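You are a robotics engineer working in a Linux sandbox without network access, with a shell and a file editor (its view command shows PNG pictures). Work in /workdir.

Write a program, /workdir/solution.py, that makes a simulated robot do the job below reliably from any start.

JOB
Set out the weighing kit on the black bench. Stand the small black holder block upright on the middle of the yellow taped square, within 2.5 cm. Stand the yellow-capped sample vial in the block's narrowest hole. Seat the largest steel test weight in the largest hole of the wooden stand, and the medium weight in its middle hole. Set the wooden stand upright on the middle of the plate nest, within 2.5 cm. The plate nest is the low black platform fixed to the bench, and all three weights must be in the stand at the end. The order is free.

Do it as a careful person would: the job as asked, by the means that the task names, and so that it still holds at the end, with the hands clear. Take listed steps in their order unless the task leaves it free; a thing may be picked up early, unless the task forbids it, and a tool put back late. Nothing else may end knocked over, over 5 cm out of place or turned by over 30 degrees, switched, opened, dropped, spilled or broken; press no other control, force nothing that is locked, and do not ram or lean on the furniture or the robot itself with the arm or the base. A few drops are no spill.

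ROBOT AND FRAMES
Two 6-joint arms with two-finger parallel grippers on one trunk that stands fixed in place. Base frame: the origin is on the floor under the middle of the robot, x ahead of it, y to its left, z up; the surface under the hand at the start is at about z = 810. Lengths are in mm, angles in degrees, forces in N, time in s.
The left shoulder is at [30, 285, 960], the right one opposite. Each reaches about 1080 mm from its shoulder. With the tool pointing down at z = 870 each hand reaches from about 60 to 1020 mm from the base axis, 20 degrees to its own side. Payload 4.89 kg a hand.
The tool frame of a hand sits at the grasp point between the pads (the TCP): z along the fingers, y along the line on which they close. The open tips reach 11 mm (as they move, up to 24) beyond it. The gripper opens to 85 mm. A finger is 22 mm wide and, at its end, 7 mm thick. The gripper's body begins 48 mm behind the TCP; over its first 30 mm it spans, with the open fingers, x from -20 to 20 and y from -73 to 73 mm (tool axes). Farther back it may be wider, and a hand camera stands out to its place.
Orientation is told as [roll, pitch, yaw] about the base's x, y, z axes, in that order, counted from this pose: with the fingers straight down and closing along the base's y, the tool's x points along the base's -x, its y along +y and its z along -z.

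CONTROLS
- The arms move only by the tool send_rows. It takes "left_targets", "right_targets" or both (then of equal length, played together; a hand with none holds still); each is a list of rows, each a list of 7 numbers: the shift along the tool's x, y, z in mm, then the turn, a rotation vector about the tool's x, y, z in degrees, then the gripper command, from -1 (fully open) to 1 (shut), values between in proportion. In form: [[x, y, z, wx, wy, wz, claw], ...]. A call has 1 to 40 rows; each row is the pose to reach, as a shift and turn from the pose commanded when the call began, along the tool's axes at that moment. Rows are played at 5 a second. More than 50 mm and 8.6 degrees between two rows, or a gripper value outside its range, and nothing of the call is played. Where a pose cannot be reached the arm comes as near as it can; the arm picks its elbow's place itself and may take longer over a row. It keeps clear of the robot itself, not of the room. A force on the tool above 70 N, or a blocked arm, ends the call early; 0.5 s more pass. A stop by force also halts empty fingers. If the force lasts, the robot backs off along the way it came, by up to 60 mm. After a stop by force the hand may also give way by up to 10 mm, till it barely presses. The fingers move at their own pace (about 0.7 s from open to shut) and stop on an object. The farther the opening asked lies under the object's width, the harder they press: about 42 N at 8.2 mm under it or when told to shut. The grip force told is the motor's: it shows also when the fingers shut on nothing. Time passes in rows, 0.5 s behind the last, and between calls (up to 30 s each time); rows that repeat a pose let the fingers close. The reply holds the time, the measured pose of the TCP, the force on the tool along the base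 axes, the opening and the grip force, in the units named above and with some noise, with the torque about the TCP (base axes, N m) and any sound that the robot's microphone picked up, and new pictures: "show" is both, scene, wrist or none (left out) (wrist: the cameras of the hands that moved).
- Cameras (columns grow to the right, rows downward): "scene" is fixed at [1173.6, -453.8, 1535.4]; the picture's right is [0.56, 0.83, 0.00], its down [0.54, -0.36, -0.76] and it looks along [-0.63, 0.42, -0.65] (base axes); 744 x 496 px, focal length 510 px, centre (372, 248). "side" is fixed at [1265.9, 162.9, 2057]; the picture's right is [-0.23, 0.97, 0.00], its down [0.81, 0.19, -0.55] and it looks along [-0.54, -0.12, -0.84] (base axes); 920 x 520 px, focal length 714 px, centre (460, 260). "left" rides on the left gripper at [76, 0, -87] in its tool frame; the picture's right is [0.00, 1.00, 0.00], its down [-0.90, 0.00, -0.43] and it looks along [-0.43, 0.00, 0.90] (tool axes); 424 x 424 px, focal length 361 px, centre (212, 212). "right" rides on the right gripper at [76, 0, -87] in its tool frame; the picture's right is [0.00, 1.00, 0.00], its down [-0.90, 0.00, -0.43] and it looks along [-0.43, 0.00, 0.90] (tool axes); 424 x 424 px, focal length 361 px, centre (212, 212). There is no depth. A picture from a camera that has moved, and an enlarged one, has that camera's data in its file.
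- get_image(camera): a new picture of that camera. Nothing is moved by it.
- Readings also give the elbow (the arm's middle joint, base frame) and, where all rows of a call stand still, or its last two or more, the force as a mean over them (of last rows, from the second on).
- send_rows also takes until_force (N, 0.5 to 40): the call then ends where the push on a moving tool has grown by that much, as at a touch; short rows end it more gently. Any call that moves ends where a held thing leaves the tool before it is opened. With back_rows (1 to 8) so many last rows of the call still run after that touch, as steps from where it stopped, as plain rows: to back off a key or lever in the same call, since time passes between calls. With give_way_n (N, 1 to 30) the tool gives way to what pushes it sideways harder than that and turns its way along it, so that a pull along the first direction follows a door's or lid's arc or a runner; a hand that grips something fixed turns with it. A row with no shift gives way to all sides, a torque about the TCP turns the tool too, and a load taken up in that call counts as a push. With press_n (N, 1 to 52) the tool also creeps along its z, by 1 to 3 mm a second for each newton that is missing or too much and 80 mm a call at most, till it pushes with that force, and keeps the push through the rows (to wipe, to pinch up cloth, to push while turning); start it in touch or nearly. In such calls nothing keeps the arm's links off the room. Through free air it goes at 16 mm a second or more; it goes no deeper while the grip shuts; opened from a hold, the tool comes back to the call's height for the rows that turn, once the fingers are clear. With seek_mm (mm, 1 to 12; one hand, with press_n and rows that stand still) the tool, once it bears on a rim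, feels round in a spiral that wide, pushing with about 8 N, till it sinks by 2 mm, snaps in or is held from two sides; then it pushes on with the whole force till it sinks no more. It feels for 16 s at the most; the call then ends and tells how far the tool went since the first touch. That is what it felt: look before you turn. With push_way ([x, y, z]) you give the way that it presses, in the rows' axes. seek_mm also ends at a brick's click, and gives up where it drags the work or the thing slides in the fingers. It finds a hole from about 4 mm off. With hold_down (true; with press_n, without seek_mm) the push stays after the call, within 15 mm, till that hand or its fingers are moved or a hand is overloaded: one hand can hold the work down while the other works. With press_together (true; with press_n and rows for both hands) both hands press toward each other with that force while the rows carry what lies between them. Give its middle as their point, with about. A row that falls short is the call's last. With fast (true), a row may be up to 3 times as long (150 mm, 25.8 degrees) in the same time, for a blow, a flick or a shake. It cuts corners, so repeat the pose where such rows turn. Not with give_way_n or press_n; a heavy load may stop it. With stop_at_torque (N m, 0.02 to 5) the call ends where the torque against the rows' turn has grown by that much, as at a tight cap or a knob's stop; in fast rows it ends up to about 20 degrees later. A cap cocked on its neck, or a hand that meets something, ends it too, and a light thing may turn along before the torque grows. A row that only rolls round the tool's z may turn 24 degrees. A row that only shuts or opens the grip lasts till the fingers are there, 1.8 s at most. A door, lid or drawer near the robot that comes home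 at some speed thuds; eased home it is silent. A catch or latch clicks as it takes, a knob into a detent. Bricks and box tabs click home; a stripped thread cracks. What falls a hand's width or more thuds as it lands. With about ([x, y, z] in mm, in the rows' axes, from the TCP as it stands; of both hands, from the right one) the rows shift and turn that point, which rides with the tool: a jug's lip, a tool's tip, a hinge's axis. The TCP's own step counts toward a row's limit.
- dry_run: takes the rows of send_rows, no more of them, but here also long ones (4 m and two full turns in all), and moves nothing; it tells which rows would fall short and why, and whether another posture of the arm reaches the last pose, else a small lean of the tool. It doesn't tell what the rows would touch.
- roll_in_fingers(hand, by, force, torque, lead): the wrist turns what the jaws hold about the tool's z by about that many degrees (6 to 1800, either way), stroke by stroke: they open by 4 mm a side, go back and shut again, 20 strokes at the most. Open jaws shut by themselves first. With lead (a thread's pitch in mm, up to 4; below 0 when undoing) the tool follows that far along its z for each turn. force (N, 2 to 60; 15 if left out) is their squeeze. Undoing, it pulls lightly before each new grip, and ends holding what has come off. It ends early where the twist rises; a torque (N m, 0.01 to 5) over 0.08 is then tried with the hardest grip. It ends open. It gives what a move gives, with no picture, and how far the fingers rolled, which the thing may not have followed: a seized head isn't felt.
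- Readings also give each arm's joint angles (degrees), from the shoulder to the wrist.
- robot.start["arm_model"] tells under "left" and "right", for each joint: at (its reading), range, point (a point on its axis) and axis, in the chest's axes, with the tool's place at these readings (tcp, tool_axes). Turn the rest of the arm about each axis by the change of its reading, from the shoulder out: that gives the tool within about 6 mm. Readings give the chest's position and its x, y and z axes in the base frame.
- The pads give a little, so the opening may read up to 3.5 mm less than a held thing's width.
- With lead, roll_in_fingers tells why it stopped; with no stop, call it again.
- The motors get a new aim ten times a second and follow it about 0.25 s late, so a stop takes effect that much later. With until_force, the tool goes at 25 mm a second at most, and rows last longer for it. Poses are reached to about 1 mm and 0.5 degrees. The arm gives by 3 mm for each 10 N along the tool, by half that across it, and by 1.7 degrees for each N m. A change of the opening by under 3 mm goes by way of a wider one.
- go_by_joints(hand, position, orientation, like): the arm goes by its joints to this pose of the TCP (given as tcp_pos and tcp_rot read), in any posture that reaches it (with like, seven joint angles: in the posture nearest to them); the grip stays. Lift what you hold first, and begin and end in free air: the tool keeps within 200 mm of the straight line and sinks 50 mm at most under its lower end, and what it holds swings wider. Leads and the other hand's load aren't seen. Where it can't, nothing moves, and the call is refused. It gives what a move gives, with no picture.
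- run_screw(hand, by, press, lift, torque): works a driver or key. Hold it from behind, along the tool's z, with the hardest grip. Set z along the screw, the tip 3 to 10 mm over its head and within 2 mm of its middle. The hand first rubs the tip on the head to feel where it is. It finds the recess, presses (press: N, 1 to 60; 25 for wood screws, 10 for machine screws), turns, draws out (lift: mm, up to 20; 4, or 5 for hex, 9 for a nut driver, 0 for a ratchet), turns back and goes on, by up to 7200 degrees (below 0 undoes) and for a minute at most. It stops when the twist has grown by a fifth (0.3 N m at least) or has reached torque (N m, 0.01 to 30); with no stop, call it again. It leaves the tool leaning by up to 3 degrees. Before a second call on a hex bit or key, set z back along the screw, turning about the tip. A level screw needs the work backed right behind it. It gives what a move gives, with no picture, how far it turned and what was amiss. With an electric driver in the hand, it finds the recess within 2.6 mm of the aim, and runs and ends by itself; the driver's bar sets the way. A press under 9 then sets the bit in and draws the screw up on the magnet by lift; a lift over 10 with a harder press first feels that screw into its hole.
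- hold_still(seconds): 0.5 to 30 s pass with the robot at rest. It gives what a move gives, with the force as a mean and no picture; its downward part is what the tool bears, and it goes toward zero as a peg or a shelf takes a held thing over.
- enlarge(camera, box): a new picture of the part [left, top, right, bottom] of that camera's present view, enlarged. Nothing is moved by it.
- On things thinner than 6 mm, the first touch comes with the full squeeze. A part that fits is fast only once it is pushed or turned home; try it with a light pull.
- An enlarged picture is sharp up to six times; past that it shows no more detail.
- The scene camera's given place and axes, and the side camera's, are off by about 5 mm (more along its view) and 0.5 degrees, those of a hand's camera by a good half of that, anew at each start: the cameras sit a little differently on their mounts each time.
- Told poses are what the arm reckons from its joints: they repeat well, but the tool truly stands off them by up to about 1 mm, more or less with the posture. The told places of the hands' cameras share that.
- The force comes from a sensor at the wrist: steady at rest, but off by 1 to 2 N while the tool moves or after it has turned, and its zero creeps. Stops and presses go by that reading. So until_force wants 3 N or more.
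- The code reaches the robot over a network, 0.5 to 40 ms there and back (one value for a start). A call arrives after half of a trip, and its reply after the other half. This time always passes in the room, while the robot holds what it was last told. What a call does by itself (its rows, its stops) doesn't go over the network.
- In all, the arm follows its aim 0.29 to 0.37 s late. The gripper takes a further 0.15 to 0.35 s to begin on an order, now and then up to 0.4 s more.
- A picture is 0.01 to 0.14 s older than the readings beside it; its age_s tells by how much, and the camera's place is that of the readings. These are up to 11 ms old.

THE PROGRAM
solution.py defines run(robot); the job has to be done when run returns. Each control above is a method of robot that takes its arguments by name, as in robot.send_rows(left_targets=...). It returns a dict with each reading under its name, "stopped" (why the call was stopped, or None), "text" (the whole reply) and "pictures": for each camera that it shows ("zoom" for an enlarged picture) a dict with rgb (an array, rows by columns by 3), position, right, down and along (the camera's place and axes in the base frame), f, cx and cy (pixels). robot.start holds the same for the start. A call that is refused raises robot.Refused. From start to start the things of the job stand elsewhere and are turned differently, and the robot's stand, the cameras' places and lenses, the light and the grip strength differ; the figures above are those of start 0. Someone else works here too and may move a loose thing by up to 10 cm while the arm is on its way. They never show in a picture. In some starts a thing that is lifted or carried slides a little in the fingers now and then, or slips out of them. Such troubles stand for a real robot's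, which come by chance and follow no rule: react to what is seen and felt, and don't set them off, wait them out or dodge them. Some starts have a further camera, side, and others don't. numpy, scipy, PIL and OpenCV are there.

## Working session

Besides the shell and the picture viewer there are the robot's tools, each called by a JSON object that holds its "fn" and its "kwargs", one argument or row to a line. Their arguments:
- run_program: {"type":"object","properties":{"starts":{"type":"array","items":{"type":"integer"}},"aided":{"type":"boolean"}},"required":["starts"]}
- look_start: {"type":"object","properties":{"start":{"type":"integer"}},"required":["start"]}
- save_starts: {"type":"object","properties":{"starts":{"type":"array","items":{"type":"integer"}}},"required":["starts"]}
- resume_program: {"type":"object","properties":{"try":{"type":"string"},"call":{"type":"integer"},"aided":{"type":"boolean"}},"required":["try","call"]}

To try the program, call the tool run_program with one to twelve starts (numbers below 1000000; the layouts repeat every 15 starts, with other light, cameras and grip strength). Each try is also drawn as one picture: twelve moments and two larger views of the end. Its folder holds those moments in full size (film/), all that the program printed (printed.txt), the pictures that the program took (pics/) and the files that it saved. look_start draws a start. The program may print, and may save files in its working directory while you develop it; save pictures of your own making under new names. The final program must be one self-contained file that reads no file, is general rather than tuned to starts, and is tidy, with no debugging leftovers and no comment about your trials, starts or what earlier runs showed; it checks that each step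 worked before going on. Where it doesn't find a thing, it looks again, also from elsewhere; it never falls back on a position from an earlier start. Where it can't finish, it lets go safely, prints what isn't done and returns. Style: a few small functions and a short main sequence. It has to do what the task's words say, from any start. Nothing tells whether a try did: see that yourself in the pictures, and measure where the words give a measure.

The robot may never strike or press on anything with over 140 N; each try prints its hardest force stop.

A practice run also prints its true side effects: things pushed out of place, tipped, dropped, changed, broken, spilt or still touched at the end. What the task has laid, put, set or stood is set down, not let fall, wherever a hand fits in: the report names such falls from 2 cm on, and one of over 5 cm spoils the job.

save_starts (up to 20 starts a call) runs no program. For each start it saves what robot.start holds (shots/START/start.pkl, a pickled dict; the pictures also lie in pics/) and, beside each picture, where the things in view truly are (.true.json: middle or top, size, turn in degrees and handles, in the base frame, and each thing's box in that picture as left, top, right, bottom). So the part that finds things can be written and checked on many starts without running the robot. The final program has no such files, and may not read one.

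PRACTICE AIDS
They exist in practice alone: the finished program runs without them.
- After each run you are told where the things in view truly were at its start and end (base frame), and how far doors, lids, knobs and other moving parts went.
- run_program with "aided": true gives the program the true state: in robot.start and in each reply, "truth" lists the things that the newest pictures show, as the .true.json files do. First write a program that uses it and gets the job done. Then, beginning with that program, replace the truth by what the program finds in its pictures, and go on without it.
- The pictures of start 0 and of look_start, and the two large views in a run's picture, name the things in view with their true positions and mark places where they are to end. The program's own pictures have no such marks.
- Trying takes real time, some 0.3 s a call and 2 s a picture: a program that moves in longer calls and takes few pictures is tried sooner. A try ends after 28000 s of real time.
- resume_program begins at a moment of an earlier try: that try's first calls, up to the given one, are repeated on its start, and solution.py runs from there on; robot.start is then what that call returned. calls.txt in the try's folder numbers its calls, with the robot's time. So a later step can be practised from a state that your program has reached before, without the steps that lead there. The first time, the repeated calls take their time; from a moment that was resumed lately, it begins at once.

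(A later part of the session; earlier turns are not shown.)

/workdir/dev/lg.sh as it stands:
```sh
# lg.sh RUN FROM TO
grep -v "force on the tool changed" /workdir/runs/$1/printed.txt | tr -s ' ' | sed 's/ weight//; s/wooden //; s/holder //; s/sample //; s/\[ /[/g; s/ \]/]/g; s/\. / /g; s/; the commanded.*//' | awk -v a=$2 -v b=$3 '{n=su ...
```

```bash
cd /workdir; cat dev/main.py | sed -n 1,480p
```

```text
"""Sets out the weighing kit: weights into the stand, stand onto the nest, block onto the square, vial into the block.

A pose is [x, y, z, yaw, tilt] in the base frame (mm, degrees): of the TCP for a hand, of the foot's middle for a thing.
Things are found by fitting their edges to the pictures of the hand cameras.
"""
import functools
import itertools
from dataclasses import dataclass, replace

import cv2
import numpy as np
from scipy import ndimage
from scipy.spatial.transform import Rotation

BENCH = 810.0
OPEN = 85.0
SLACK = 16.0
LIFT = 72.0
UP = np.array([0.0, 0.0, 1.0])
FINGERS_DOWN = np.diag([-1.0, 1.0, -1.0])
CAMERA = np.array([76.0, 0.0, -87.0])
SPIRAL = np.array([0.13 * angle * np.r_[np.cos(angle), np.sin(angle), 0, 0, 0] for angle in 2 * np.sqrt(np.arange(200))])

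# Keep-out boxes of the bench's fixed equipment, from the taped square: x, y, half length, half width, height, yaw.
EQUIPMENT = [
    (217, -332, 48, 84, 340, 0),  # plate hotel
    (366, 173, 41, 19, 130, 0), (359, 173, 28, 12, 177, 0), (475, 122, 85, 16, 48, -55),  # vial clamp and hoses
    (250, 620, 125, 230, 115, 0),  # control panel
    (800, -120, 150, 110, 45, 0), (790, -335, 180, 130, 340, 0), (850, -90, 150, 120, 450, 0),  # balance
    (800, 130, 130, 110, 130, 0), (590, 55, 80, 20, 22, 0),  # shaker and lead
]


class Trouble(Exception):
    """A step did not work out."""


def ask(robot, control, **arguments):
    try:
        return getattr(robot, control)(**arguments)
    except robot.Refused as refusal:
        raise Trouble(f"{control} was refused: {refusal}") from refusal


def attempt(step, *arguments):
    """Runs a step; returns whether it worked, and tells why if not."""
    try:
        step(*arguments)
        return True
    except Trouble as trouble:
        print(trouble)
        return False


# ---------------------------------------------------------------- poses

def turn(yaw, tilt=0.0):
    return Rotation.from_euler("yz", np.stack(np.broadcast_arrays(tilt, yaw), -1), degrees=True).as_matrix()


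def tool_axes(pose):
    return turn(pose[..., 3], pose[..., 4]) @ FINGERS_DOWN


def attached(pose, local):
    """A pose that is told from a thing's foot and yaw, in the base frame."""
    return np.r_[pose[:3] + turn(pose[3]) @ local[:3], (pose[3] + local[3] + 180) % 360 - 180, local[4]]


def raised(pose, mm):
    return pose + [0, 0, mm, 0, 0]


def at_height(pose, z):
    return raised(pose, z - pose[2])


def hovering(pose):
    """The pose from which the fingers slide down over a thing."""
    return pose + np.r_[-60 * tool_axes(pose)[:2, 2], 60, 0, 0]


def viewing(point, distance, yaw, tilt):
    """The hand's pose that shows a point in the part of the picture that the fingers leave free."""
    return np.r_[point[:3] - turn(yaw, tilt) @ FINGERS_DOWN @ (CAMERA + distance * turn(0, -15) @ UP), yaw, tilt]


def apart(a, b):
    return np.linalg.norm(a[:3] - b[:3])


def steps(corners, mm=30.0, degrees=7.0):
    """Short steps along a way; the last pose comes twice so that the arm settles."""
    path = []
    for a, b in zip(corners, corners[1:]):
        count = max(apart(a, b) / mm, np.linalg.norm((b - a)[3:]) / degrees)
        path.extend(np.linspace(a, b, int(np.ceil(count)) + 1)[1:])
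    return np.array(path + [corners[-1]])


# ---------------------------------------------------------------- things
# An edge point is x, y, z, its direction, its shade (1 brighter inside, -1 darker, 0 either) and 1 if seen by its yellow.

def ring(x, y, z, radius, shade, count, arc=180):
    angles = np.radians(arc * ((2 * np.arange(count) + 1) / count - 1))
    return [(x + radius * c, y + radius * s, z, -s, c, 0, shade, 0) for c, s in zip(np.cos(angles), np.sin(angles))]


def stroke(a, b, shade, count):
    way = np.subtract(b, a) / np.linalg.norm(np.subtract(b, a))
    return [(*point, *way, shade, 0) for point in np.linspace(a, b, count + 2)[1:-1]]


def frame(x, y, z, shade, count):
    corners = [(x, y, z), (-x, y, z), (-x, -y, z), (x, -y, z)]
    return [edge for i in range(4) for edge in stroke(corners[i - 1], corners[i], shade, count)]


def flanks(radius, low, high, count, shade=0):
    return stroke((0, radius, low), (0, radius, high), shade, count) + stroke((0, -radius, high), (0, -radius, low), shade, count)


def band(radius, low, high, count):
    return ring(0, 0, low, radius, 1, count, 45) + ring(0, 0, high, radius, -1, count, 45)


def yellow(edges):
    return [(*edge[:7], 1) for edge in edges]


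@dataclass(eq=False)
class Thing:
    name: str
    size: tuple
    edges: list
    lying_edges: list = None  # round things only
    base: "Thing" = None  # what it belongs on or in; the square and the nest are fixed and have none
    seat: tuple = (0, 0, 0)  # where its foot belongs, in the frame of the base
    sure: float = 0.58  # the match from which it counts as seen
    within: float = 5.0  # how far from the seat it may be seen and still count as placed
    hold: tuple = (0, 0, 0)  # where the finger tips go, in its own frame

    @property
    def round(self):
        return self.lying_edges is not None

    @property
    def depth(self):
        return self.base.size[2] - self.seat[2]

    def edges_at(self, tilt):
        """The edges that show when it stands, lies or is upended."""
        if tilt == 180:
            radius, shoulder = self.size[0] / 2, 0.74 * self.size[2]
            return ring(0, 0, 0.3, radius, -1, 32) + ring(0, 0, shoulder, radius, 0, 6, 60) + flanks(radius, 0, shoulder, 5)
        return self.lying_edges if tilt == 90 else self.edges

    def middle(self, pose):
        return pose[:3] + turn(*pose[3:]) @ UP * self.size[2] / 2

    def pose(self, middle, yaw, tilt):
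        return np.r_[middle - turn(yaw, tilt) @ UP * self.size[2] / 2, yaw, tilt]

    def resting(self, place, level, yaw=0, tilt=0):
        """The pose in which it stands or lies on a level, with its middle over a place."""
        return self.pose(np.r_[place[:2], level + self.size[0 if tilt == 90 else 2] / 2], yaw, tilt)

    def box(self, pose):
        middle, half = self.middle(pose), abs(turn(0, pose[4])) @ self.size / 2 + 2
        return (*middle[:2], *half[:2], middle[2] + half[2], pose[3])


def weight(name, width, height, along, tips):
    radius, shoulder = width / 2, 0.76 * height
    upright = (ring(0, 0, height - 1.2, 0.8 * radius, 1, 16) + ring(0, 0, shoulder, radius, 1, 20, 120)
               + ring(0, 0, 0.5, radius, 0, 4, 80) + flanks(radius, 0, shoulder, 4))
    lying = (flanks(radius, 0, shoulder, 3) + flanks(0.76 * radius, 0, shoulder, 6, 1) + flanks(0.3 * radius, 0.8 * height, 0.88 * height, 2)
             + band(radius, 0.3, shoulder, 6) + band(0.8 * radius, 0.91 * height, 0.99 * height, 4))
    return Thing(name, (width, width, height), upright, lying, STAND, (along, 0, 6), hold=(0, 0, tips))


SQUARE = Thing("taped square", (106, 106, 0), yellow(frame(53, 53, 0, 1, 8) + frame(45, 45, 0, -1, 8)))
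NEST = Thing("plate nest", (129, 87, 29),
             ring(13.5, 13.5, 29, 5.4, 1, 24) + ring(-13.5, -13.5, 29, 5.4, 1, 24) + frame(62.5, 41.5, 29, 0, 5))
STAND = Thing("wooden stand", (104, 42, 16),
              yellow(frame(52, 21, 16, 1, 12)) + ring(-32.3, 0, 16, 12, -1, 16) + ring(3, 0, 16, 10, -1, 16)
              + ring(-32.3, 0, 43.8, 8.8, 0, 8) + ring(3, 0, 34.8, 7.2, 0, 8) + ring(34.3, 0, 27.8, 5.2, 0, 8),
              base=NEST, seat=(0, 0, 29), within=8, hold=(-10, 0, 3))
BLOCK = Thing("holder block", (46, 51, 53),
              ring(8, -7.1, 52, 10.5, -1, 20) + ring(-12.5, 13.9, 52, 8, -1, 16) + ring(-12.8, -13.7, 52, 4.2, -1, 16)
              + ring(14.2, 15.3, 52, 4.2, -1, 16) + frame(23, 25.5, 53, 0, 5),
              base=SQUARE, within=15, hold=(0, 0, 20))
VIAL_EDGES = ring(0, 0, 45.7, 6.5, 1, 16) + ring(0, 0, 1, 7.3, 0, 4, 80) + flanks(7.3, 1, 31, 4)
VIAL = Thing("sample vial", (15, 15, 46), VIAL_EDGES + yellow(ring(0, 0, 45.7, 6.5, 1, 16)),
             flanks(5.9, 3, 20, 5) + yellow(flanks(6.3, 39, 46, 3) + band(6.5, 38.7, 46, 5) + band(6, 1.5, 5, 3)),
             base=BLOCK, seat=(-12.5, 13.9, 25), sure=0.72, hold=(0, 0, 27))
LARGE = weight("largest weight", 22, 39, -32.3, 13)
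MEDIUM = weight("medium weight", 18, 30, 3, 12)
SMALL = weight("small weight", 13, 23, 34.3, 11)
OTHER_VIAL = replace(VIAL, name="other vial", edges=VIAL_EDGES)
KIT = [LARGE, MEDIUM, SMALL, STAND, BLOCK, VIAL]


# ---------------------------------------------------------------- seeing

def sample(image, pixels, border=cv2.BORDER_CONSTANT):
    grid = (pixels.reshape(len(pixels), -1, 2) - 0.5).astype(np.float32)
    return cv2.remap(image, grid, None, cv2.INTER_LINEAR, borderMode=border).reshape(pixels.shape[:-1] + image.shape[2:])


def slopes(layers):
    return np.stack([ndimage.gaussian_filter(layers, (1, 1, 0), order) for order in ((0, 1, 0), (1, 0, 0))], -1)


def agreement(slope, normal, shade):
    """Near 1 where a clear edge runs as expected, near -1 where one crosses it, 0 where there is none."""
    across = slope[..., 0] * normal[..., 0] + slope[..., 1] * normal[..., 1]
    total = slope[..., 0] ** 2 + slope[..., 1] ** 2
    return np.where(shade * across < 0, 0, 2 * across**2 - total) / (total + 1)


def fit(gaps, spread):
    """The small change that closes the gaps best, ignoring outliers; spread is how large each part is likely to be."""
    now = gaps(np.zeros(len(spread)))
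    rates = np.array([now - gaps(0.01 * unit) for unit in np.eye(len(spread))]).T / 0.01
    trust = np.ones(len(now))
    for _ in range(8):
        change = np.linalg.solve(rates.T * trust @ rates + np.diag(np.power(spread, -2.0)), rates.T * trust @ now)
        trust = 1 / (1 + (2 * (now - rates @ change)) ** 2)
    return change


def likeliest(matches):
    return max(matches, key=lambda match: match[0])


class View:
    """A picture, as brightness and yellowness, with its camera."""

    def __init__(self, picture, mount_error=np.zeros(6), opening=None, cast=None):
        self.picture, self.focal, self.centre = picture, picture["f"], np.array([picture["cx"], picture["cy"]])
        self.correct(mount_error)
        rgb = picture["rgb"].astype(np.float32) + 1
        self.cast = np.median(rgb / rgb.mean(2, keepdims=True), (0, 1)) if cast is None else cast
        red, green, blue = (rgb / self.cast).transpose(2, 0, 1)
        layers = np.dstack([rgb.mean(2), (np.minimum(red, green) - blue).clip(0)])
        contrast = np.linalg.norm(slopes(layers), axis=3)
        self.layers = layers / np.maximum(3 * np.median(contrast, (0, 1)), np.float32([1, 3]))
        self.slope = slopes(self.layers)
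        self.clear = np.ones_like(red)
        if opening is not None:
            down, aside = (np.indices(red.shape) - self.centre[::-1, None, None]) / self.focal
            self.clear[(down > 0.12) & (abs(aside) > 0.32) if opening > 80 else down > 0.045] = 0
        self.busy = cv2.GaussianBlur(self.clear * (contrast[..., 0] > 10), (0, 0), 8)

    def correct(self, mount_error):
        axes = np.array([self.picture[name] for name in ("right", "down", "along")])
        self.position = self.picture["position"] + mount_error[:3] @ axes
        self.axes = Rotation.from_rotvec(mount_error[3:], degrees=True).as_matrix() @ axes

    def project(self, points):
        local = (points - self.position) @ self.axes.T
        return self.centre + self.focal * local[..., :2] / local[..., 2:].clip(1)

    def outline(self, thing, pose, project=None):
        """Where the thing's edges fall in the picture, their normals there, and the edges in the base frame."""
        edges, axes = np.array(thing.edges_at(pose[4])), turn(*pose[3:])
        if thing.round:
            x, y, _ = (self.position - pose[:3]) @ axes
            axes = axes @ turn(np.degrees(np.arctan2(y, x)))
        edges[:, :3] = pose[:3] + edges[:, :3] @ axes.T
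        pixels, onward = (project or self.project)(np.array([edges[:, :3], edges[:, :3] + 0.1 * edges[:, 3:6] @ axes.T]))
        normals = (onward - pixels)[:, ::-1] * [1, -1]
        return pixels, normals / (np.linalg.norm(normals, axis=1, keepdims=True) + 1e-9), edges

    def shows(self, thing, pose):
        return sample(self.clear, self.outline(thing, pose)[0]).mean() > 0.8

    def slope_at(self, edges, pixels):
        return np.where(edges[:, 7:], sample(self.slope[:, :, 1], pixels), sample(self.slope[:, :, 0], pixels))

    def match(self, thing, pose):
        """How much of the thing's outline the picture bears out, up to 1."""
        pixels, normals, edges = self.outline(thing, pose)
        slope = self.slope_at(edges, np.array([pixels - normals, pixels, pixels + normals]))
        seen = sample(self.clear, pixels)
        return agreement(slope, normals, edges[:, 6]).max(0) @ seen / max(seen.sum(), 0.8 * len(seen))

    def snap(self, thing, pose, reach):
        """Finds the picture's edges near the outline; returns a function that tells how far a pose is off them."""
        pixels, normals, edges = self.outline(thing, pose)
        offsets, shade = np.linspace(-reach, reach, 21)[:, None], edges[:, 6]

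        def across(shift):
            return (self.slope_at(edges, pixels + shift[..., None] * normals) * normals).sum(2)

        def gaps(other, bloom=0.0):
            return trust * (((pixels - self.outline(thing, other)[0]) * normals).sum(1) + best + bloom * shade)

        strength = np.where(shade, (shade * across(offsets)).clip(0), abs(across(offsets)))
        best = offsets[(strength * (1 - 0.5 * (offsets / reach) ** 2)).argmax(0), 0]
        before, peak, after = across(best + [[-1], [0], [1]])
        best += ((after - before) / (4 * peak - 2 * before - 2 * after + 1e-9)).clip(-0.7, 0.7)
        trust = sample(self.clear, pixels) * strength.max(0) / np.hypot(strength.max(0), 2)
        return gaps

    def refine(self, thing, pose, loosely=False):
        free = np.eye(5)[range(5) if loosely else [0, 1] if thing.round and pose[4] != 90 else [0, 1, 3]]
        for reach in (3, 2, 1.5):
            gaps = self.snap(thing, pose, reach)
            pose = pose + fit(lambda change: gaps(pose + change @ free), [5] * len(free)) @ free
        return pose

    def search(self, thing, around, radius, count):
        """The likeliest poses near a given one, with scores: slides the outline over a plan view at the thing's top."""
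        middle, grain = thing.middle(around), apart(self.position, around) / self.focal
        cell = max(grain, thing.size[0] / 60, radius / (140 if around[4] == 90 else 90))
        level = around[2] + (thing.size[2] if around[4] < 90 else 0)
        inner, rim = int(radius / cell), int(np.linalg.norm(thing.size) / cell)
        ticks = cell * np.arange(-inner - rim, inner + rim + 1)
        pixels = self.project(np.stack(np.broadcast_arrays(middle[0] + ticks, middle[1] - ticks[:, None], level), -1))
        plan = sample(cv2.GaussianBlur(self.layers, (0, 0), 0.5 * cell / grain), pixels, cv2.BORDER_REPLICATE)
        slope = slopes(plan) * sample(self.clear, pixels)[..., None, None] / 2

        def flatten(points):
            rays = points - self.position
            return (self.position + rays * (level - self.position[2]) / rays[..., 2:] - middle)[..., :2] * [1, -1] / cell

        @functools.cache
        def response(shade, layer, angle):
            return agreement(slope[:, :, int(layer)], np.float32([np.cos(angle), np.sin(angle)]), np.float32(shade))

        yaws = [0] if thing.round and around[4] != 90 else range(0, 360, 5)
        poses = [thing.pose(middle, yaw, around[4]) for yaw in yaws]
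        scores = np.zeros((len(poses), 2 * inner + 1, 2 * inner + 1), np.float32)
        for score, pose in zip(scores, poses):
            cells, normals, edges = self.outline(thing, pose, flatten)
            cells = cells.round().astype(int).clip(-rim, rim) + rim
            angles = np.round(np.arctan2(normals[:, 1], normals[:, 0]) * 12 / np.pi) * np.pi / 12
            usable = np.flatnonzero(abs(edges[:, 2] - level) < 15)
            for (x, y), angle, edge in zip(cells[usable], angles[usable], edges[usable]):
                score += response(*edge[6:], angle)[y:y + len(score), x:x + len(score)]
            score /= len(usable)
        peaks = np.argwhere(scores == ndimage.maximum_filter(scores, 7, mode="wrap"))
        return [(scores[k, i, j], poses[k] + [cell * (j - inner), cell * (inner - i), 0, 0, 0])
                for k, i, j in peaks[np.argsort(-scores[tuple(peaks.T)])[:count]]]

    def measure(self, thing, around, radius, loosely=False):
        """The best match and its exact pose near a given one."""
        poses = [self.refine(thing, pose, loosely) for _, pose in self.search(thing, around, radius, 3) + [(0, around)]]
        return likeliest((self.match(thing, pose), pose) for pose in poses)

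    def reconsider(self, thing, score, pose):
        """A clearly better match for a thing that may have fallen: on its head, or propped on something low."""
        if thing.round:
            odd_score, odd = self.measure(thing, thing.pose(thing.middle(pose), 0, 180), 12)
        else:
            odd_score, odd = likeliest(self.measure(thing, pose + [0, 0, 11, 0, lean], 16, loosely=True) for lean in (0, -10, 10))
            odd[4] = 0
        return (odd_score, odd) if odd_score > score + 0.15 else (score, pose)


def reconcile(views, poses):
    """The camera's shift and turn on its mount that make several views of the taped square agree, and the square's pose."""
    poses = [pose - [0, 0, 0, 90 * round((pose[3] - poses[0][3]) / 90), 0] for pose in poses]
    first = poses[0]

    def square(state):
        for view in views:
            view.correct(state[:6])
        return first + [state[6], state[7], 0, state[8], 0]

    for reach in (6, 3, 2):
        snaps = [view.snap(SQUARE, pose, reach) for view, pose in zip(views, poses)]
        state = fit(lambda x: np.concatenate([gaps(square(x), x[9]) for gaps in snaps]), [3, 3, 3, 0.3, 0.3, 0.3, 20, 20, 5, 1])
        poses = [square(state)] * len(views)
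    return state[:6], poses[0]


# ---------------------------------------------------------------- moving

def tip_reach(opening):
    return np.interp(opening, [0, 20, 35, 55, 70, 85], [24.3, 24.5, 23.4, 20.3, 16.5, 11.2])


def hand_balls(poses, opening, load=()):
    """Balls (x, y, z, radius) that cover the fingers, the gripper, its camera and its load at each pose."""
    half, tip = opening / 2, tip_reach(opening)
    balls = [(0, 0, -85, 40), (0, 0, -120, 45), (-45, 0, -85, 28), (80, 0, -98, 27), *load]
    for s in (-1, 1):
        balls += [(x, s * (half + 4), tip - back, 5) for x in (-6, 6) for back in (5, 14)]
        balls += [(0, s * (half + 7), tip - 28, 13), (0, s * (half + 17), tip - 48, 17), (0, s * 55, -68, 21)]
    balls = np.repeat([balls], len(poses), 0)
    balls[..., :3] = poses[:, None, :3] + balls[..., :3] @ tool_axes(poses).transpose(0, 2, 1)
    return balls


def arm_balls(side, poses):
    """Balls that cover the arm's links at each pose, and how much is left of its reach (mm) or of its wrist's range (degrees)."""
    sign = 1 if side == "right" else -1
    base, axes = np.array([60.0, -420.0 * sign, 960.0]), tool_axes(poses)
    along = axes[:, :, 2]
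    wrist = poses[:, :3] - 242 * along - base
    heading = np.arctan2(wrist[:, 1], wrist[:, 0]) - sign * np.arcsin(134 / np.hypot(*wrist.T[:2]).clip(134))
    ahead = np.stack([np.cos(heading), np.sin(heading), 0 * heading], -1)
    inward = sign * np.cross(UP, ahead)
    link = sign * np.cross(along, inward)
    link /= np.linalg.norm(link, axis=1, keepdims=True)
    knuckle = wrist - 100 * link
    out, up = (knuckle * ahead).sum(1), knuckle[:, 2]
    span = np.hypot(out, up)
    rise = np.arctan2(up, out) + np.arccos(((425**2 + span**2 - 392**2) / (850 * span)).clip(-1, 1))
    elbow = 425 * (np.cos(rise)[:, None] * ahead + np.sin(rise)[:, None] * UP)
    roll = np.degrees(np.arccos(-(axes[:, :, 0] * link).sum(1).clip(-1, 1)))
    links = [(138 * inward, elbow + 138 * inward, 58, 8), (elbow, elbow + 140 * inward, 63, 3),
             (0 * inward, 160 * inward, 68, 3), (elbow + 7 * inward, knuckle - 127 * inward, 50, 11),
             (knuckle - 147 * inward, knuckle, 50, 5), (knuckle, wrist + 10 * link, 50, 3),
             (wrist - 20 * along, wrist + 90 * along, 48, 4)]
    balls = [np.c_[base + point, np.full(len(a), radius)] for a, b, radius, count in links for point in np.linspace(a, b, count)]
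    return np.stack(balls, 1), np.min([815 - span, span - 135, out, 174 - roll], 0)


def box_gap(balls, boxes):
    x, y, half_length, half_width, top, yaw = np.array(boxes, float).T
    dx, dy, c, s = balls[..., 0:1] - x, balls[..., 1:2] - y, np.cos(np.radians(yaw)), np.sin(np.radians(yaw))
    outside = np.stack([abs(c * dx + s * dy) - half_length, abs(c * dy - s * dx) - half_width, balls[..., 2:3] - top])
    return (np.linalg.norm(outside.clip(0), axis=0) + outside.max(0).clip(None, 0) - balls[..., 3:]).min((1, 2))


def ball_gap(a, b):
    a, b = a[:, :, None], b[:, None]
    return (np.linalg.norm(a[..., :3] - b[..., :3], axis=-1) - a[..., 3] - b[..., 3]).min((1, 2))


def length(way):
    return np.linalg.norm(np.diff(way, axis=0) * [1, 1, 1, 2, 2], axis=1).sum()


def find_way(start, goal, clear):
    """A clear way between two poses: straight, over the top, or where trees of ways grown from both ends meet."""
    ends = [goal + [0, 0, 0, wrap, 0] for wrap in (-360, 0, 360) if abs(goal[3] + wrap - start[3]) < 360]
    plain = []
    for end, z in itertools.product(ends, max(start[2], goal[2]) + np.array([0, 20, 45, 90, 180])):
        a, b = at_height(start, z), at_height(end, z)
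        plain += [[start, end], [start, a, b, end], [start, a, end], [start, b, end]]
    for way in filter(clear, sorted(plain, key=length)):
        return way
    trees, random = ([[start]], [[end] for end in ends]), np.random.default_rng(0)
    for count in range(1500):
        aim = random.uniform([250, -700, BENCH + 100, start[3] - 360, -35], [1000, 700, 1400, start[3] + 360, 65])
        branches = [None, None]
        for side, stride in ((count % 2, 80), (1 - count % 2, 3000)):
            branch = min(trees[side], key=lambda way: length([way[-1], aim]))
            aim = branch[-1] + (aim - branch[-1]) * min(1, stride / length([branch[-1], aim]))
            if not clear([branch[-1], aim]):
                break
            branches[side] = branch + [aim]
            trees[side].append(branches[side])
        else:
            return shortened(branches[0] + branches[1][-2::-1], clear)
    raise Trouble("the arm has no clear way")


def shortened(way, clear):
    onward = next((i for i in range(len(way) - 1, 1, -1) if clear([way[0], way[i]])), 1)
    return way[:1] + shortened(way[onward:], clear) if way else []


class Arm:
    def __init__(self, robot, side):
        self.robot, self.side, self.reply, self.other = robot, side, robot.start, None
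        self.rest = np.array([420, 400 if side == "left" else -400, 1330, 0, 0.0])
        self.asked, self.load, self.mount_error = OPEN, [], np.zeros(6)

    def read(self, name):
        return np.array(self.reply[f"{self.side}_{name}"])

    @property
    def pose(self):
        return np.r_[self.read("tcp_pos"), self.read("tcp_rot")[[2, 1]]]
```

```bash
cd /workdir; cat dev/main.py | sed -n 481,1000p
```

```text
    def holds(self, width):
        return self.asked < width and 0.85 < self.read("opening") / width < 1.3

    def view(self):
        picture = ask(self.robot, "get_image", camera=self.side)["pictures"][self.side]
        return View(picture, self.mount_error, self.read("opening"))

    def close_up(self, view, thing, pose):
        middle, side = thing.middle(pose), len(view.clear)
        half = min(side / 2, view.focal * (np.linalg.norm(thing.size) / 2 + 20) / apart(middle, view.position))
        centre = view.project(middle).clip(half, side - half)
        reply = ask(self.robot, "enlarge", camera=self.side, box=[int(edge) for edge in np.r_[centre - half, centre + half]])
        return View(reply["pictures"]["zoom"], self.mount_error, self.read("opening"), view.cast)

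    def room(self, poses, boxes, opening=None):
        """The least distance from the boxes and from the robot itself at each pose; -inf where it can't be reached."""
        arm, spare = arm_balls(self.side, poses)
        hand = hand_balls(poses, opening) if opening else hand_balls(poses, self.read("opening"), self.load)
        both, parked = np.hstack([arm, hand]), arm_balls(self.other.side, self.other.rest[None])[0]
        gaps = [box_gap(both, boxes), ball_gap(both, parked), ball_gap(hand, arm[:, :22]), spare - 2]
        return np.where(spare > 0, np.min(gaps, 0), -np.inf)

    def send(self, moves, **options):
        rows = np.c_[moves, np.full(len(moves), 1 - 2 * self.asked / OPEN)]
        self.reply = ask(self.robot, "send_rows", **{f"{self.side}_targets": rows.tolist()}, **options)

    def follow(self, path, **options):
        """Plays the poses; returns whether that went without a stop."""
        for part in np.split(path, range(40, len(path), 40)):
            axes = Rotation.from_euler("xyz", self.read("tcp_rot"), degrees=True).as_matrix() @ FINGERS_DOWN
            shifts = (part[:, :3] - self.read("tcp_pos")) @ axes
            turns = Rotation.from_matrix(axes.T @ tool_axes(part)).as_rotvec(degrees=True)
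            self.send(np.c_[shifts, turns], **options)
            if self.reply["stopped"]:
                return False
        return True

    def line(self, goal, mm, **options):
        start = self.pose
        start[3] += 360 * np.round((goal[3] - start[3]) / 360)
        return self.follow(steps([start, goal], mm), **options)

    def feel(self, *legs):
        """Goes along the legs (goal, step in mm) until a touch is felt twice; returns whether the way was free."""
        return all(any(self.line(goal, mm, until_force=4.5) for _ in range(2)) for goal, mm in legs)

    def travel(self, goal, boxes):
        """Goes to a pose round the boxes, keeping farther from them the farther it is from either end."""
        ends = np.array([self.pose, goal])
        at_ends = self.room(ends, boxes).clip(-50, 5) - 3

        def clear(way):
            poses = steps(way, 12, 4)
            margin = at_ends + np.linalg.norm(poses[:, None, :3] - ends[:, :3], axis=2) / 15
            return all(self.room(poses, boxes) > margin.min(1, initial=12))

        if not self.follow(steps(find_way(*ends, clear))) or apart(self.pose, goal) > 6:
            raise Trouble(self.reply["stopped"] or f"the {self.side} arm fell short")

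    def grip(self, opening):
        self.asked = min(OPEN, opening)
        self.send(np.zeros((2, 6)))

    def let_go(self, width):
        if self.asked < width:
            self.grip(width + SLACK)
        self.line(hovering(self.pose), 10)
        self.load = []
        self.grip(OPEN)


# ---------------------------------------------------------------- the job

def pinch(point, yaw, tilt, width):
    """The TCP's pose that brings the finger tips over a point, with their lower corners at its height."""
    tips = point + UP * 11 * abs(np.sin(np.radians(tilt)))
    return np.r_[tips + turn(yaw, tilt) @ UP * tip_reach(width), yaw, tilt]


def upright_grasps(thing):
    """Ways to hold a thing: a cost, the TCP's pose from the thing's foot, and the width between the pads."""
    yaws = range(0, 360, {STAND: 180, BLOCK: 90}.get(thing, 15))
    skews = (0, -10, 10, -20, 20) if thing is BLOCK else (0,)
    shifts = (0, -28, 28) if thing is STAND else (0,)
    tilts = (0, 15, 25, 35, 45, 55, 65, -15, -25, -35) if thing is BLOCK else (0, 15, -15, 30, -30)
    for yaw, skew, shift, tilt in itertools.product(yaws, skews, shifts, tilts):
        width = thing.size[yaw % 180 == 0]
        cost = 2 * abs(skew) + 6 * abs(shift) + abs(tilt) * (1 if thing is BLOCK else 3) + 30 * (tilt < 0)
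        yield cost, pinch(thing.hold + np.r_[shift, 0, 0], yaw + skew, tilt, width), width


def aslant(thing, yaw=180):
    """A grasp on a lying thing by which it can be tipped through a right angle."""
    return pinch([13, 0, 2 - thing.size[0] / 2], yaw, -35, thing.size[0])


def tipped(grasp, angle):
    """Such a grasp once the thing has been tipped onto its foot (-90) or its head (90)."""
    return np.r_[turn(0, angle) @ grasp[:3], grasp[3], grasp[4] + 90]


def lying_grasps(thing):
    """The same for a toppled thing: first aslant, so that it can be tipped upright; else so as to lay it where it can."""
    width, _, length = thing.size
    yield 0, aslant(thing), width
    for yaw, tilt in itertools.product(range(0, 360, 90), (0, 15, -15, 30, -30)):
        along, between = (0.5 * length, length) if yaw % 180 else (0.4 * length, width)
        yield 200 + between + 2 * abs(tilt), pinch([along, 0, 2 - width / 2], yaw, tilt, between), between


def upended_grasps(thing):
    """The same for a thing on its head: from the side, so that it can be laid down."""
    for yaw in range(0, 360, 15):
        yield 0, attached(np.r_[0, 0, 0, yaw], tipped(aslant(thing, 0), 90)), thing.size[0]


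def cheapest(options, complaint):
    cost, *choice = min(options, key=lambda option: option[0], default=[np.inf])
    if cost == np.inf:
        raise Trouble(complaint)
    return choice


class Job:
    def __init__(self, robot):
        self.robot, self.arms = robot, [Arm(robot, "left"), Arm(robot, "right")]
        self.arms[0].other, self.arms[1].other = self.arms[::-1]
        self.arm = self.arms[0]  # the one at work; the other is parked
        self.places, self.views = {}, {}  # where, and in which view, each thing was seen last
        self.origins = {}  # the place on the bench from which each thing was taken, with a view of it
        self.misses = []  # poses at which the fingers were blocked or shut on nothing
        self.moves = 0

    def boxes(self, handled=None, floor=32):
        """What to keep clear of, apart from the handled thing and its contents. The floor covers low labware."""
        x, y = self.places[SQUARE][:2]
        boxes = [(0, 0, 3000, 3000, BENCH + floor, 0), (0, 0, 45, 45, 2500, 0), *np.add(EQUIPMENT, [x, y, 0, 0, BENCH, 0])]
        apart_from = [SQUARE, handled, *self.contents(handled)]
        return boxes + [thing.box(pose) for thing, pose in self.places.items() if thing not in apart_from]

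    def goal(self, thing):
        return attached(self.places[thing.base], np.r_[thing.seat, 0, 0])

    def seated(self, thing):
        return apart(self.places[thing], self.goal(thing)) < thing.within

    def contents(self, base):
        return [thing for thing in KIT if thing.base is base and {thing, base} <= self.places.keys() and self.seated(thing)]

    def go(self, arm, pose, held=None):
        if arm is not self.arm:
            self.park()
        self.arm = arm
        arm.travel(pose, self.boxes(held))

    def park(self):
        if apart(self.arm.pose, self.arm.rest) > 20:
            self.arm.travel(self.arm.rest, self.boxes())

    def get_bearings(self):
        """Draws the arms back, finds the taped square and checks the hand cameras on it."""
        for arm in self.arms:
            y, z = arm.pose[1:3]
            if not arm.follow(steps([arm.pose, np.r_[430, y, z + 20, 0, 0], np.r_[400, y, 1200, 0, 0], arm.rest])):
                raise Trouble(f"the {arm.side} arm could not draw back")
        for camera in sorted(self.robot.start["pictures"], key=lambda name: name != "scene"):
            view = View(ask(self.robot, "get_image", camera=camera)["pictures"][camera])
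            (score, pose), = view.search(SQUARE, np.array([600, 0, BENCH, 0, 0]), 550, 1)
            if score > 0.4:
                self.places[SQUARE] = pose
                self.arms = [arm for arm in self.arms if self.calibrate(arm)]
                return
        raise Trouble("no camera shows the taped square")

    def calibrate(self, arm):
        views, poses, point = [], [], self.places[SQUARE][:3] + 110 * UP
        for yaw in (-90, 0, 90):
            if arm.room(np.r_[point, yaw, 0][None], self.boxes())[0] > 5:
                self.go(arm, np.r_[point, yaw, 0])
                view = arm.view()
                score, pose = view.measure(SQUARE, self.places[SQUARE], 50)
                if score > 0.3:
                    views.append(view)
                    poses.append(pose)
        if len(views) < 2:
            return False
        arm.mount_error, self.places[SQUARE] = reconcile(views, poses)
        self.views[SQUARE] = views[0]
        return True

    def look_over(self, point, distance, held=None):
        """Brings a hand camera over a point; a hand that holds something keeps it upright."""
        options = []
        for arm in [self.arm] if held else self.arms:
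            tilts = [arm.pose[4]] if held else (10, 0, -15, 30, 45)
            poses = np.array([viewing(point, distance, yaw, tilt) for yaw in range(-180, 180, 15) for tilt in tilts])
            options += [(12 * abs(pose[4] - 10) + apart(pose, arm.pose) / 3 + abs(pose[3] - arm.pose[3]) + 100 * (arm is not self.arm), arm, pose)
                        for pose in poses[arm.room(poses, self.boxes(held)) > 15]]
        if options:
            self.go(*cheapest(options, ""), held)
        return bool(options)

    def level(self, thing, place):
        """The height of what a thing would rest on at a place."""
        if thing.base in self.places and apart(place[:2], self.goal(thing)[:2]) < thing.within + 3:
            return self.goal(thing)[2]
        ball = np.array([[[*place[:2], 0, 0]]])
        return max([BENCH] + [pose[2] + under.size[2] for under, pose in self.places.items()
                              if not under.round and under.size[1] > thing.size[1] and box_gap(ball, [under.box(pose)]) < -2])

    def note(self, thing, pose):
        """Remembers a thing's new place; what is seated in it goes along."""
        contents = self.contents(thing)
        self.places[thing] = pose
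        self.places.update({other: self.goal(other) for other in contents})

    def examine(self, close, thing, guess):
        """The best match and pose of a thing near a guess in a close-up, at the height that its place calls for."""
        score, pose = close.measure(thing, guess, 16)
        middle = thing.middle(pose)
        resting = thing.resting(middle, self.level(thing, middle), *pose[3:])
        return (score, pose) if abs(resting[2] - pose[2]) < 1 else close.measure(thing, resting, 20)

    def guesses(self, thing, view, around):
        """Where a thing may be in a view: its last place, then the likeliest ones, upright and toppled."""
        radius = 0.65 * apart(view.position, around)
        if thing in self.places:
            yield self.places[thing]
        upright = view.search(thing, thing.resting(around, BENCH), radius, 5 if thing.round else 2)
        yield from (pose for score, pose in upright if score > (0.42 if thing.round else 0.32))
        if thing.round and thing in self.places:
            yield from (pose for score, pose in view.search(thing, thing.resting(around, BENCH, tilt=90), radius, 4) if score > 0.38)

    def expected(self, thing, pose):
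        """Whether a pose is at the thing's own seat: upright, or leaning in its hole."""
        return thing.base in self.places and apart(thing.middle(pose)[:2], self.goal(thing)[:2]) < (15 if pose[4] else thing.within)

    def spot(self, thing, view, around):
        """Tries each guess in a close-up, and notes the first that fits the thing better than any look-alike."""
        rivals = {LARGE, MEDIUM, SMALL, OTHER_VIAL} - {thing} if thing.base is STAND else ()
        for guess in self.guesses(thing, view, around):
            if view.shows(thing, guess):
                close = self.arm.close_up(view, thing, guess)
                score, pose = _, plain = self.examine(close, thing, guess)
                if thing in self.origins and thing is not VIAL and pose[2] == BENCH:
                    score, pose = close.reconsider(thing, score, pose)
                if (score > 0.44 if self.expected(thing, pose) else
                        score > thing.sure and all(self.examine(close, rival, plain)[0] < score for rival in rivals)):
                    self.note(thing, pose)
                    self.views[thing] = view
                    return True
        return False

    def sweep(self, things, held=None):
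        """Goes over the bench, and once more from nearer if need be; returns the things that it did not find."""
        for distance, xs, ys in ((420, (-190, 40, 260, 470), (220, 0, -220)), (300, (-260, -70, 140, 360, 560), range(-400, 401, 200))):
            for point in (self.places[SQUARE][:3] + [x, y, 0] for i, x in enumerate(xs) for y in ys[::(-1) ** i]):
                if things and self.look_over(point, distance, held):
                    view = self.arm.view()
                    things = [thing for thing in things if not self.spot(thing, view, point)]
        return things

    def find(self, thing, held=None):
        """Looks for a thing from here, then from above its last place, then all over the bench."""
        if thing in self.places:
            place, view = self.places[thing], self.arm.view()
            if view.shows(thing, place) and self.spot(thing, view, place):
                return
            if any(self.look_over(place, distance, held) and self.spot(thing, self.arm.view(), place) for distance in (250, 350)):
                return
        if self.sweep([thing], held):
            self.places.pop(thing, None)
            raise Trouble(f"the {thing.name} was not found")

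    def in_place(self, thing):
        """Looks afresh whether a thing is where it belongs."""
        base = thing.base
        if base not in self.places:
            self.find(base)
        self.places.setdefault(thing, self.goal(thing))
        if base in KIT and apart(self.places[thing], self.goal(thing)) < 40:
            self.find(base)
        if base in KIT and self.places[base][2] > self.level(base, self.places[base]) + 3:
            raise Trouble(f"the {base.name} is propped on something")
        self.find(thing)
        return self.seated(thing)

    def tightness(self, arm, pose, width, thing, view):
        """A cost for how little room the open hand has at a pose; inf where it doesn't fit."""
        room = arm.room(np.array([pose, hovering(pose), raised(pose, LIFT + thing.depth)]), self.boxes(thing, 0), width + SLACK)
        if room.min() < 0:
            return np.inf
        balls = hand_balls(pose[None], width + SLACK)[0]
        clutter = sample(view.busy, view.project(np.c_[balls[:, :2], np.full(len(balls), BENCH + 18)]))
        return 15 * clutter @ (balls[:, 2] - balls[:, 3] < BENCH + 52) + (20 - room).clip(0).sum()

    def releases(self, arm, thing, grasp, width):
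        """The hand's poses that put a thing, so held, into its place, each with a cost."""
        if self.places[thing][4]:
            return list(self.rightings(arm, thing, grasp, width))
        turns = range(0, 360, 180 if STAND in (thing, thing.base) else 15)
        poses = [attached(self.goal(thing) + [0, 0, 0, yaw - grasp[3], 0], grasp) for yaw in turns]
        return [(self.tightness(arm, raised(pose, 5), width, thing, self.views[thing.base]), pose) for pose in poses]

    def rightings(self, arm, thing, grasp, width):
        """The same for a toppled thing: it is stood up, best where it came from, or laid there ready for that."""
        here = thing.middle(self.places[thing]), self.views[thing]
        if self.places[thing][4] == 180:
            grasp = aslant(thing, 0)
        for (cost, spot, view), yaw in itertools.product([(0, *self.origins.get(thing, here)), (80, *here)], range(0, 360, 15)):
            level = self.level(thing, spot)
            if np.allclose(grasp, aslant(thing)):
                poses = [attached(thing.resting(spot, level, yaw), tipped(grasp, -90))]
            else:
                poses = [attached(thing.resting(spot, level, yaw, 90), local) for local in (grasp, aslant(thing))]
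            yield cost + sum(self.tightness(arm, pose, width, thing, view) for pose in poses), poses[0]

    def times_missed(self, pose):
        return sum(apart(pose, tried) < 25 and abs(np.sin(np.radians(pose[3] - tried[3]))) < 0.6 for tried in self.misses)

    def plan(self, thing):
        """The arm, grasp and width that suit both taking the thing and putting it down."""
        place, putting, options = self.places[thing], {}, []
        grasps = {0: upright_grasps, 90: lying_grasps, 180: upended_grasps}[place[4]]
        for arm, (cost, grasp, width) in itertools.product(self.arms, grasps(thing)):
            pose, kind = attached(place, grasp), (arm, grasp[4])
            cost += 300 * self.times_missed(pose) + 0.2 * abs(pose[3]) + 0.03 * apart(pose, arm.rest)
            cost += self.tightness(arm, pose, width, thing, self.views[thing])
            if cost < np.inf and kind not in putting:
                putting[kind] = min(cost for cost, _ in self.releases(arm, thing, grasp, width))
            options.append((cost + putting.get(kind, 0), arm, grasp, width))
        return cheapest(options, f"no room to take the {thing.name}")

    def stays(self, thing, held=None):
        """Looks at a thing again; returns whether it is, seen from here, where it was before."""
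        before, eye = self.places[thing], self.arm.pose
        self.find(thing, held)
        now = self.places[thing]
        return apart(eye, self.arm.pose) < 3 and apart(before, now) < 5 and np.allclose(turn(*before[3:]), turn(*now[3:]), atol=0.1)

    def approach(self, thing):
        """Brings a hand over a thing, anew if the thing has been moved meanwhile."""
        for _ in range(5):
            arm, grasp, width = self.plan(thing)
            place = self.places[thing]
            if place[4]:
                self.look_over(thing.middle(place), 220)
            else:
                self.go(arm, hovering(attached(place, grasp)))
            if self.stays(thing):
                self.go(arm, hovering(attached(self.places[thing], grasp)))
                return grasp, width
        raise Trouble(f"the {thing.name} does not keep its place")

    def take(self, thing, grasp, width):
        arm, pose = self.arm, attached(self.places[thing], grasp)
        missed = self.times_missed(pose)
        arm.grip(width + max(5, SLACK * (2 if thing is BLOCK else 1) / 2**missed))
        free = arm.feel((0.9 * pose + 0.1 * hovering(pose), 5), (pose, 3))
        if not free and missed and arm.pose[2] - pose[2] < 15:  # it may rest on low labware
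            free = arm.line(raised(arm.pose, 3), 3)
        if free:
            arm.grip(width - 9)
        if not arm.holds(width):
            self.misses.append(pose)
            raise Trouble(f"the fingers did not get hold of the {thing.name}")
        self.misses.clear()
        if not (arm.line(raised(pose, LIFT), 8) and arm.holds(width)):
            raise Trouble(f"the {thing.name} was not lifted")
        arm.load = load_balls(thing, grasp)

    def aim(self, thing, grasp, width):
        """The pose for putting the held thing into its place; a loose base is looked at again on the way."""
        arm, base, steady = self.arm, thing.base, thing.base not in KIT or self.places[thing][4]
        for _ in range(5):
            options = [(cost + 0.3 * abs(pose[3] - arm.pose[3]), pose) for cost, pose in self.releases(arm, thing, grasp, width)]
            pose, = cheapest(options, f"no room to put down the {thing.name}")
            if steady:
                return pose
            self.go(arm, viewing(raised(self.places[base], base.size[2]), 215, *pose[3:]), thing)
            steady = self.stays(base, held=thing)
        raise Trouble(f"the {base.name} does not keep its place")

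    def enter(self, thing, pose, width):
        """Gets the held thing into its hole: on the rim it taps round about, then slides round lightly. Returns the seated pose."""
        arm = self.arm
        for probe in pose + SPIRAL[:45:3]:
            arm.line(at_height(probe, arm.pose[2] + 3), 3)
            if not arm.holds(width) or arm.line(raised(probe, 0.6 * thing.depth), 1.5, until_force=4):
                return probe
        for arc in np.split(SPIRAL, 25):
            arm.follow(at_height(pose, arm.pose[2]) + arc, press_n=2.5, push_way=(-UP @ tool_axes(pose)).tolist())
            if not arm.holds(width) or arm.pose[2] - pose[2] < thing.depth - 4:
                break
        return at_height(arm.pose, pose[2])

    def lower(self, thing, pose, width, depth=0):
        """Carries the held thing over a place and lowers it until it bears."""
        arm = self.arm
        self.go(arm, raised(pose, LIFT + depth), thing)
        arm.feel((raised(pose, depth + 8), 5), (raised(pose, depth + 3), 2))
        arm.feel((raised(self.enter(thing, pose, width) if depth else pose, -5 if depth else -20), 1.5))
        if not arm.holds(width):
            raise Trouble(f"the {thing.name} slipped out")
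        if depth and arm.pose[2] - pose[2] > 0.8 * depth:
            raise Trouble(f"the {thing.name} did not go into its hole")

    def transfer(self, thing):
        """Takes a thing to its place, or back to where it was if it can't be placed."""
        grasp, width = self.approach(thing)
        arm, place = self.arm, self.places[thing]
        self.moves += 1
        if place[2] == BENCH:
            self.origins[thing] = place, self.views[thing]
        try:
            self.take(thing, grasp, width)
            self.lower(thing, self.aim(thing, grasp, width), width, 0 if place[4] else thing.depth)
        except Trouble:
            if arm.holds(width) and not attempt(self.lower, thing, attached(place, grasp), width) and arm.holds(width):
                arm.feel((at_height(arm.pose, BENCH + grasp[2]), 4))
            raise
        finally:
            if arm.load:
                yaw = arm.pose[3] - grasp[3]
                foot = arm.pose[:3] - tool_axes(arm.pose) @ (grasp[:3] @ tool_axes(grasp))
                self.note(thing, thing.resting(foot, self.level(thing, foot), yaw))
            arm.let_go(width)

    def set_out(self, thing):
        """Puts a thing in its place unless it is there; returns whether it is there in the end."""
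        set_down = True
        try:
            for _ in range(10):
                if self.in_place(thing) and (set_down or thing.round):
                    return True
                contents = self.contents(thing)
                set_down = attempt(self.transfer, thing)
                for other in [] if set_down else contents:
                    self.set_out(other)
        except Trouble as trouble:
            print(trouble)
        return False


def load_balls(thing, grasp):
    """Balls in the tool's frame that cover a held thing's foot, even if it slides down in the fingers."""
    length, width, _ = np.maximum(0, np.divide(thing.size, 2) - 8)
    points = np.array([(x, y, -11) for x in np.linspace(-length, length, 4) for y in (-width, width)])
    return [(*point, 14) for point in (points - grasp[:3]) @ tool_axes(grasp)]


def run(robot):
    job, left = Job(robot), KIT
    if attempt(job.get_bearings):
        attempt(job.sweep, [STAND, NEST, BLOCK, VIAL, LARGE, MEDIUM])
        for _ in range(4):
            job.moves = 0
            left = [thing for thing in KIT if not job.set_out(thing)]
            if not job.moves:
                break
        attempt(job.park)
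    print("Not in place: " + ", ".join(thing.name for thing in left) if left else "The weighing kit is set out.")
```

```bash
cd /workdir; sh dev/lg.sh 028_start54 180 220; ls runs/028_start54; df -h . | tail -1
```

```text
[182 248s] grip 33 42.0 [466 105.7 851.1 82 0.1]
[188 261s] LOWERED stand off [-0.2 -0.2 3.5] open 42.0 37.5 F [0 0 -1.6] true [736 153 839 -90 1.]
[189 262s] grip 58.0 58.1 [735.8 162 867.8 89.8 0.]
[193 266s] pic 93 stand 0.69 [735.5 153.1 839 269.7 0.]
[193 266s] spot stand [735.5 153.1 839 269.7 0.] true [736 153 839 -90 0.]
[197 270s] pic 96 block 0.90 [899.5 -155.1 810 11.1 0.]
[197 270s] spot block [899.5 -155.1 810 11.1 0.] true [900 -156 810 11 0.]
[197 270s] PLAN block right [894 -140.8 853.1 111.1 45.] [-2.7 15.1 43.1 100 45.]
[201 286s] pic 98 block 0.93 [898.6 -155.3 810 11.1 0.]
[201 286s] spot block [898.6 -155.3 810 11.1 0.] true [900 -156 810 11 0.]
[203 288s] grip 78.0 78.0 [878.5 -101 912.8 110.8 44.9]
[206 295s] grip 37 47.9 [893.2 -140.8 853.9 110.5 45.4]
[208 299s] grip 62.0 61.9 [893.3 -141.4 924.8 111.3 44.9]
the block was not lifted
[212 303s] pic 100 block 0.14 [886.3 -169 810 225.9 0.]
[212 303s] spot block NO true [829 -115 810 -137 90.]
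[215 306s] pic 102 block 0.10 [885 -166.4 810 225.2 0.]
[215 306s] spot block NO true [829 -115 810 -137 90.]
[218 309s] pic 104 block 0.09 [899.7 -142.7 810 259.7 0.]
[218 309s] spot block NO true [829 -115 810 -137 90.]
calls.txt
film
film.png
pics.pkl
printed.txt
solution.py
/dev/vda        252G   14G   68G  17% /
```

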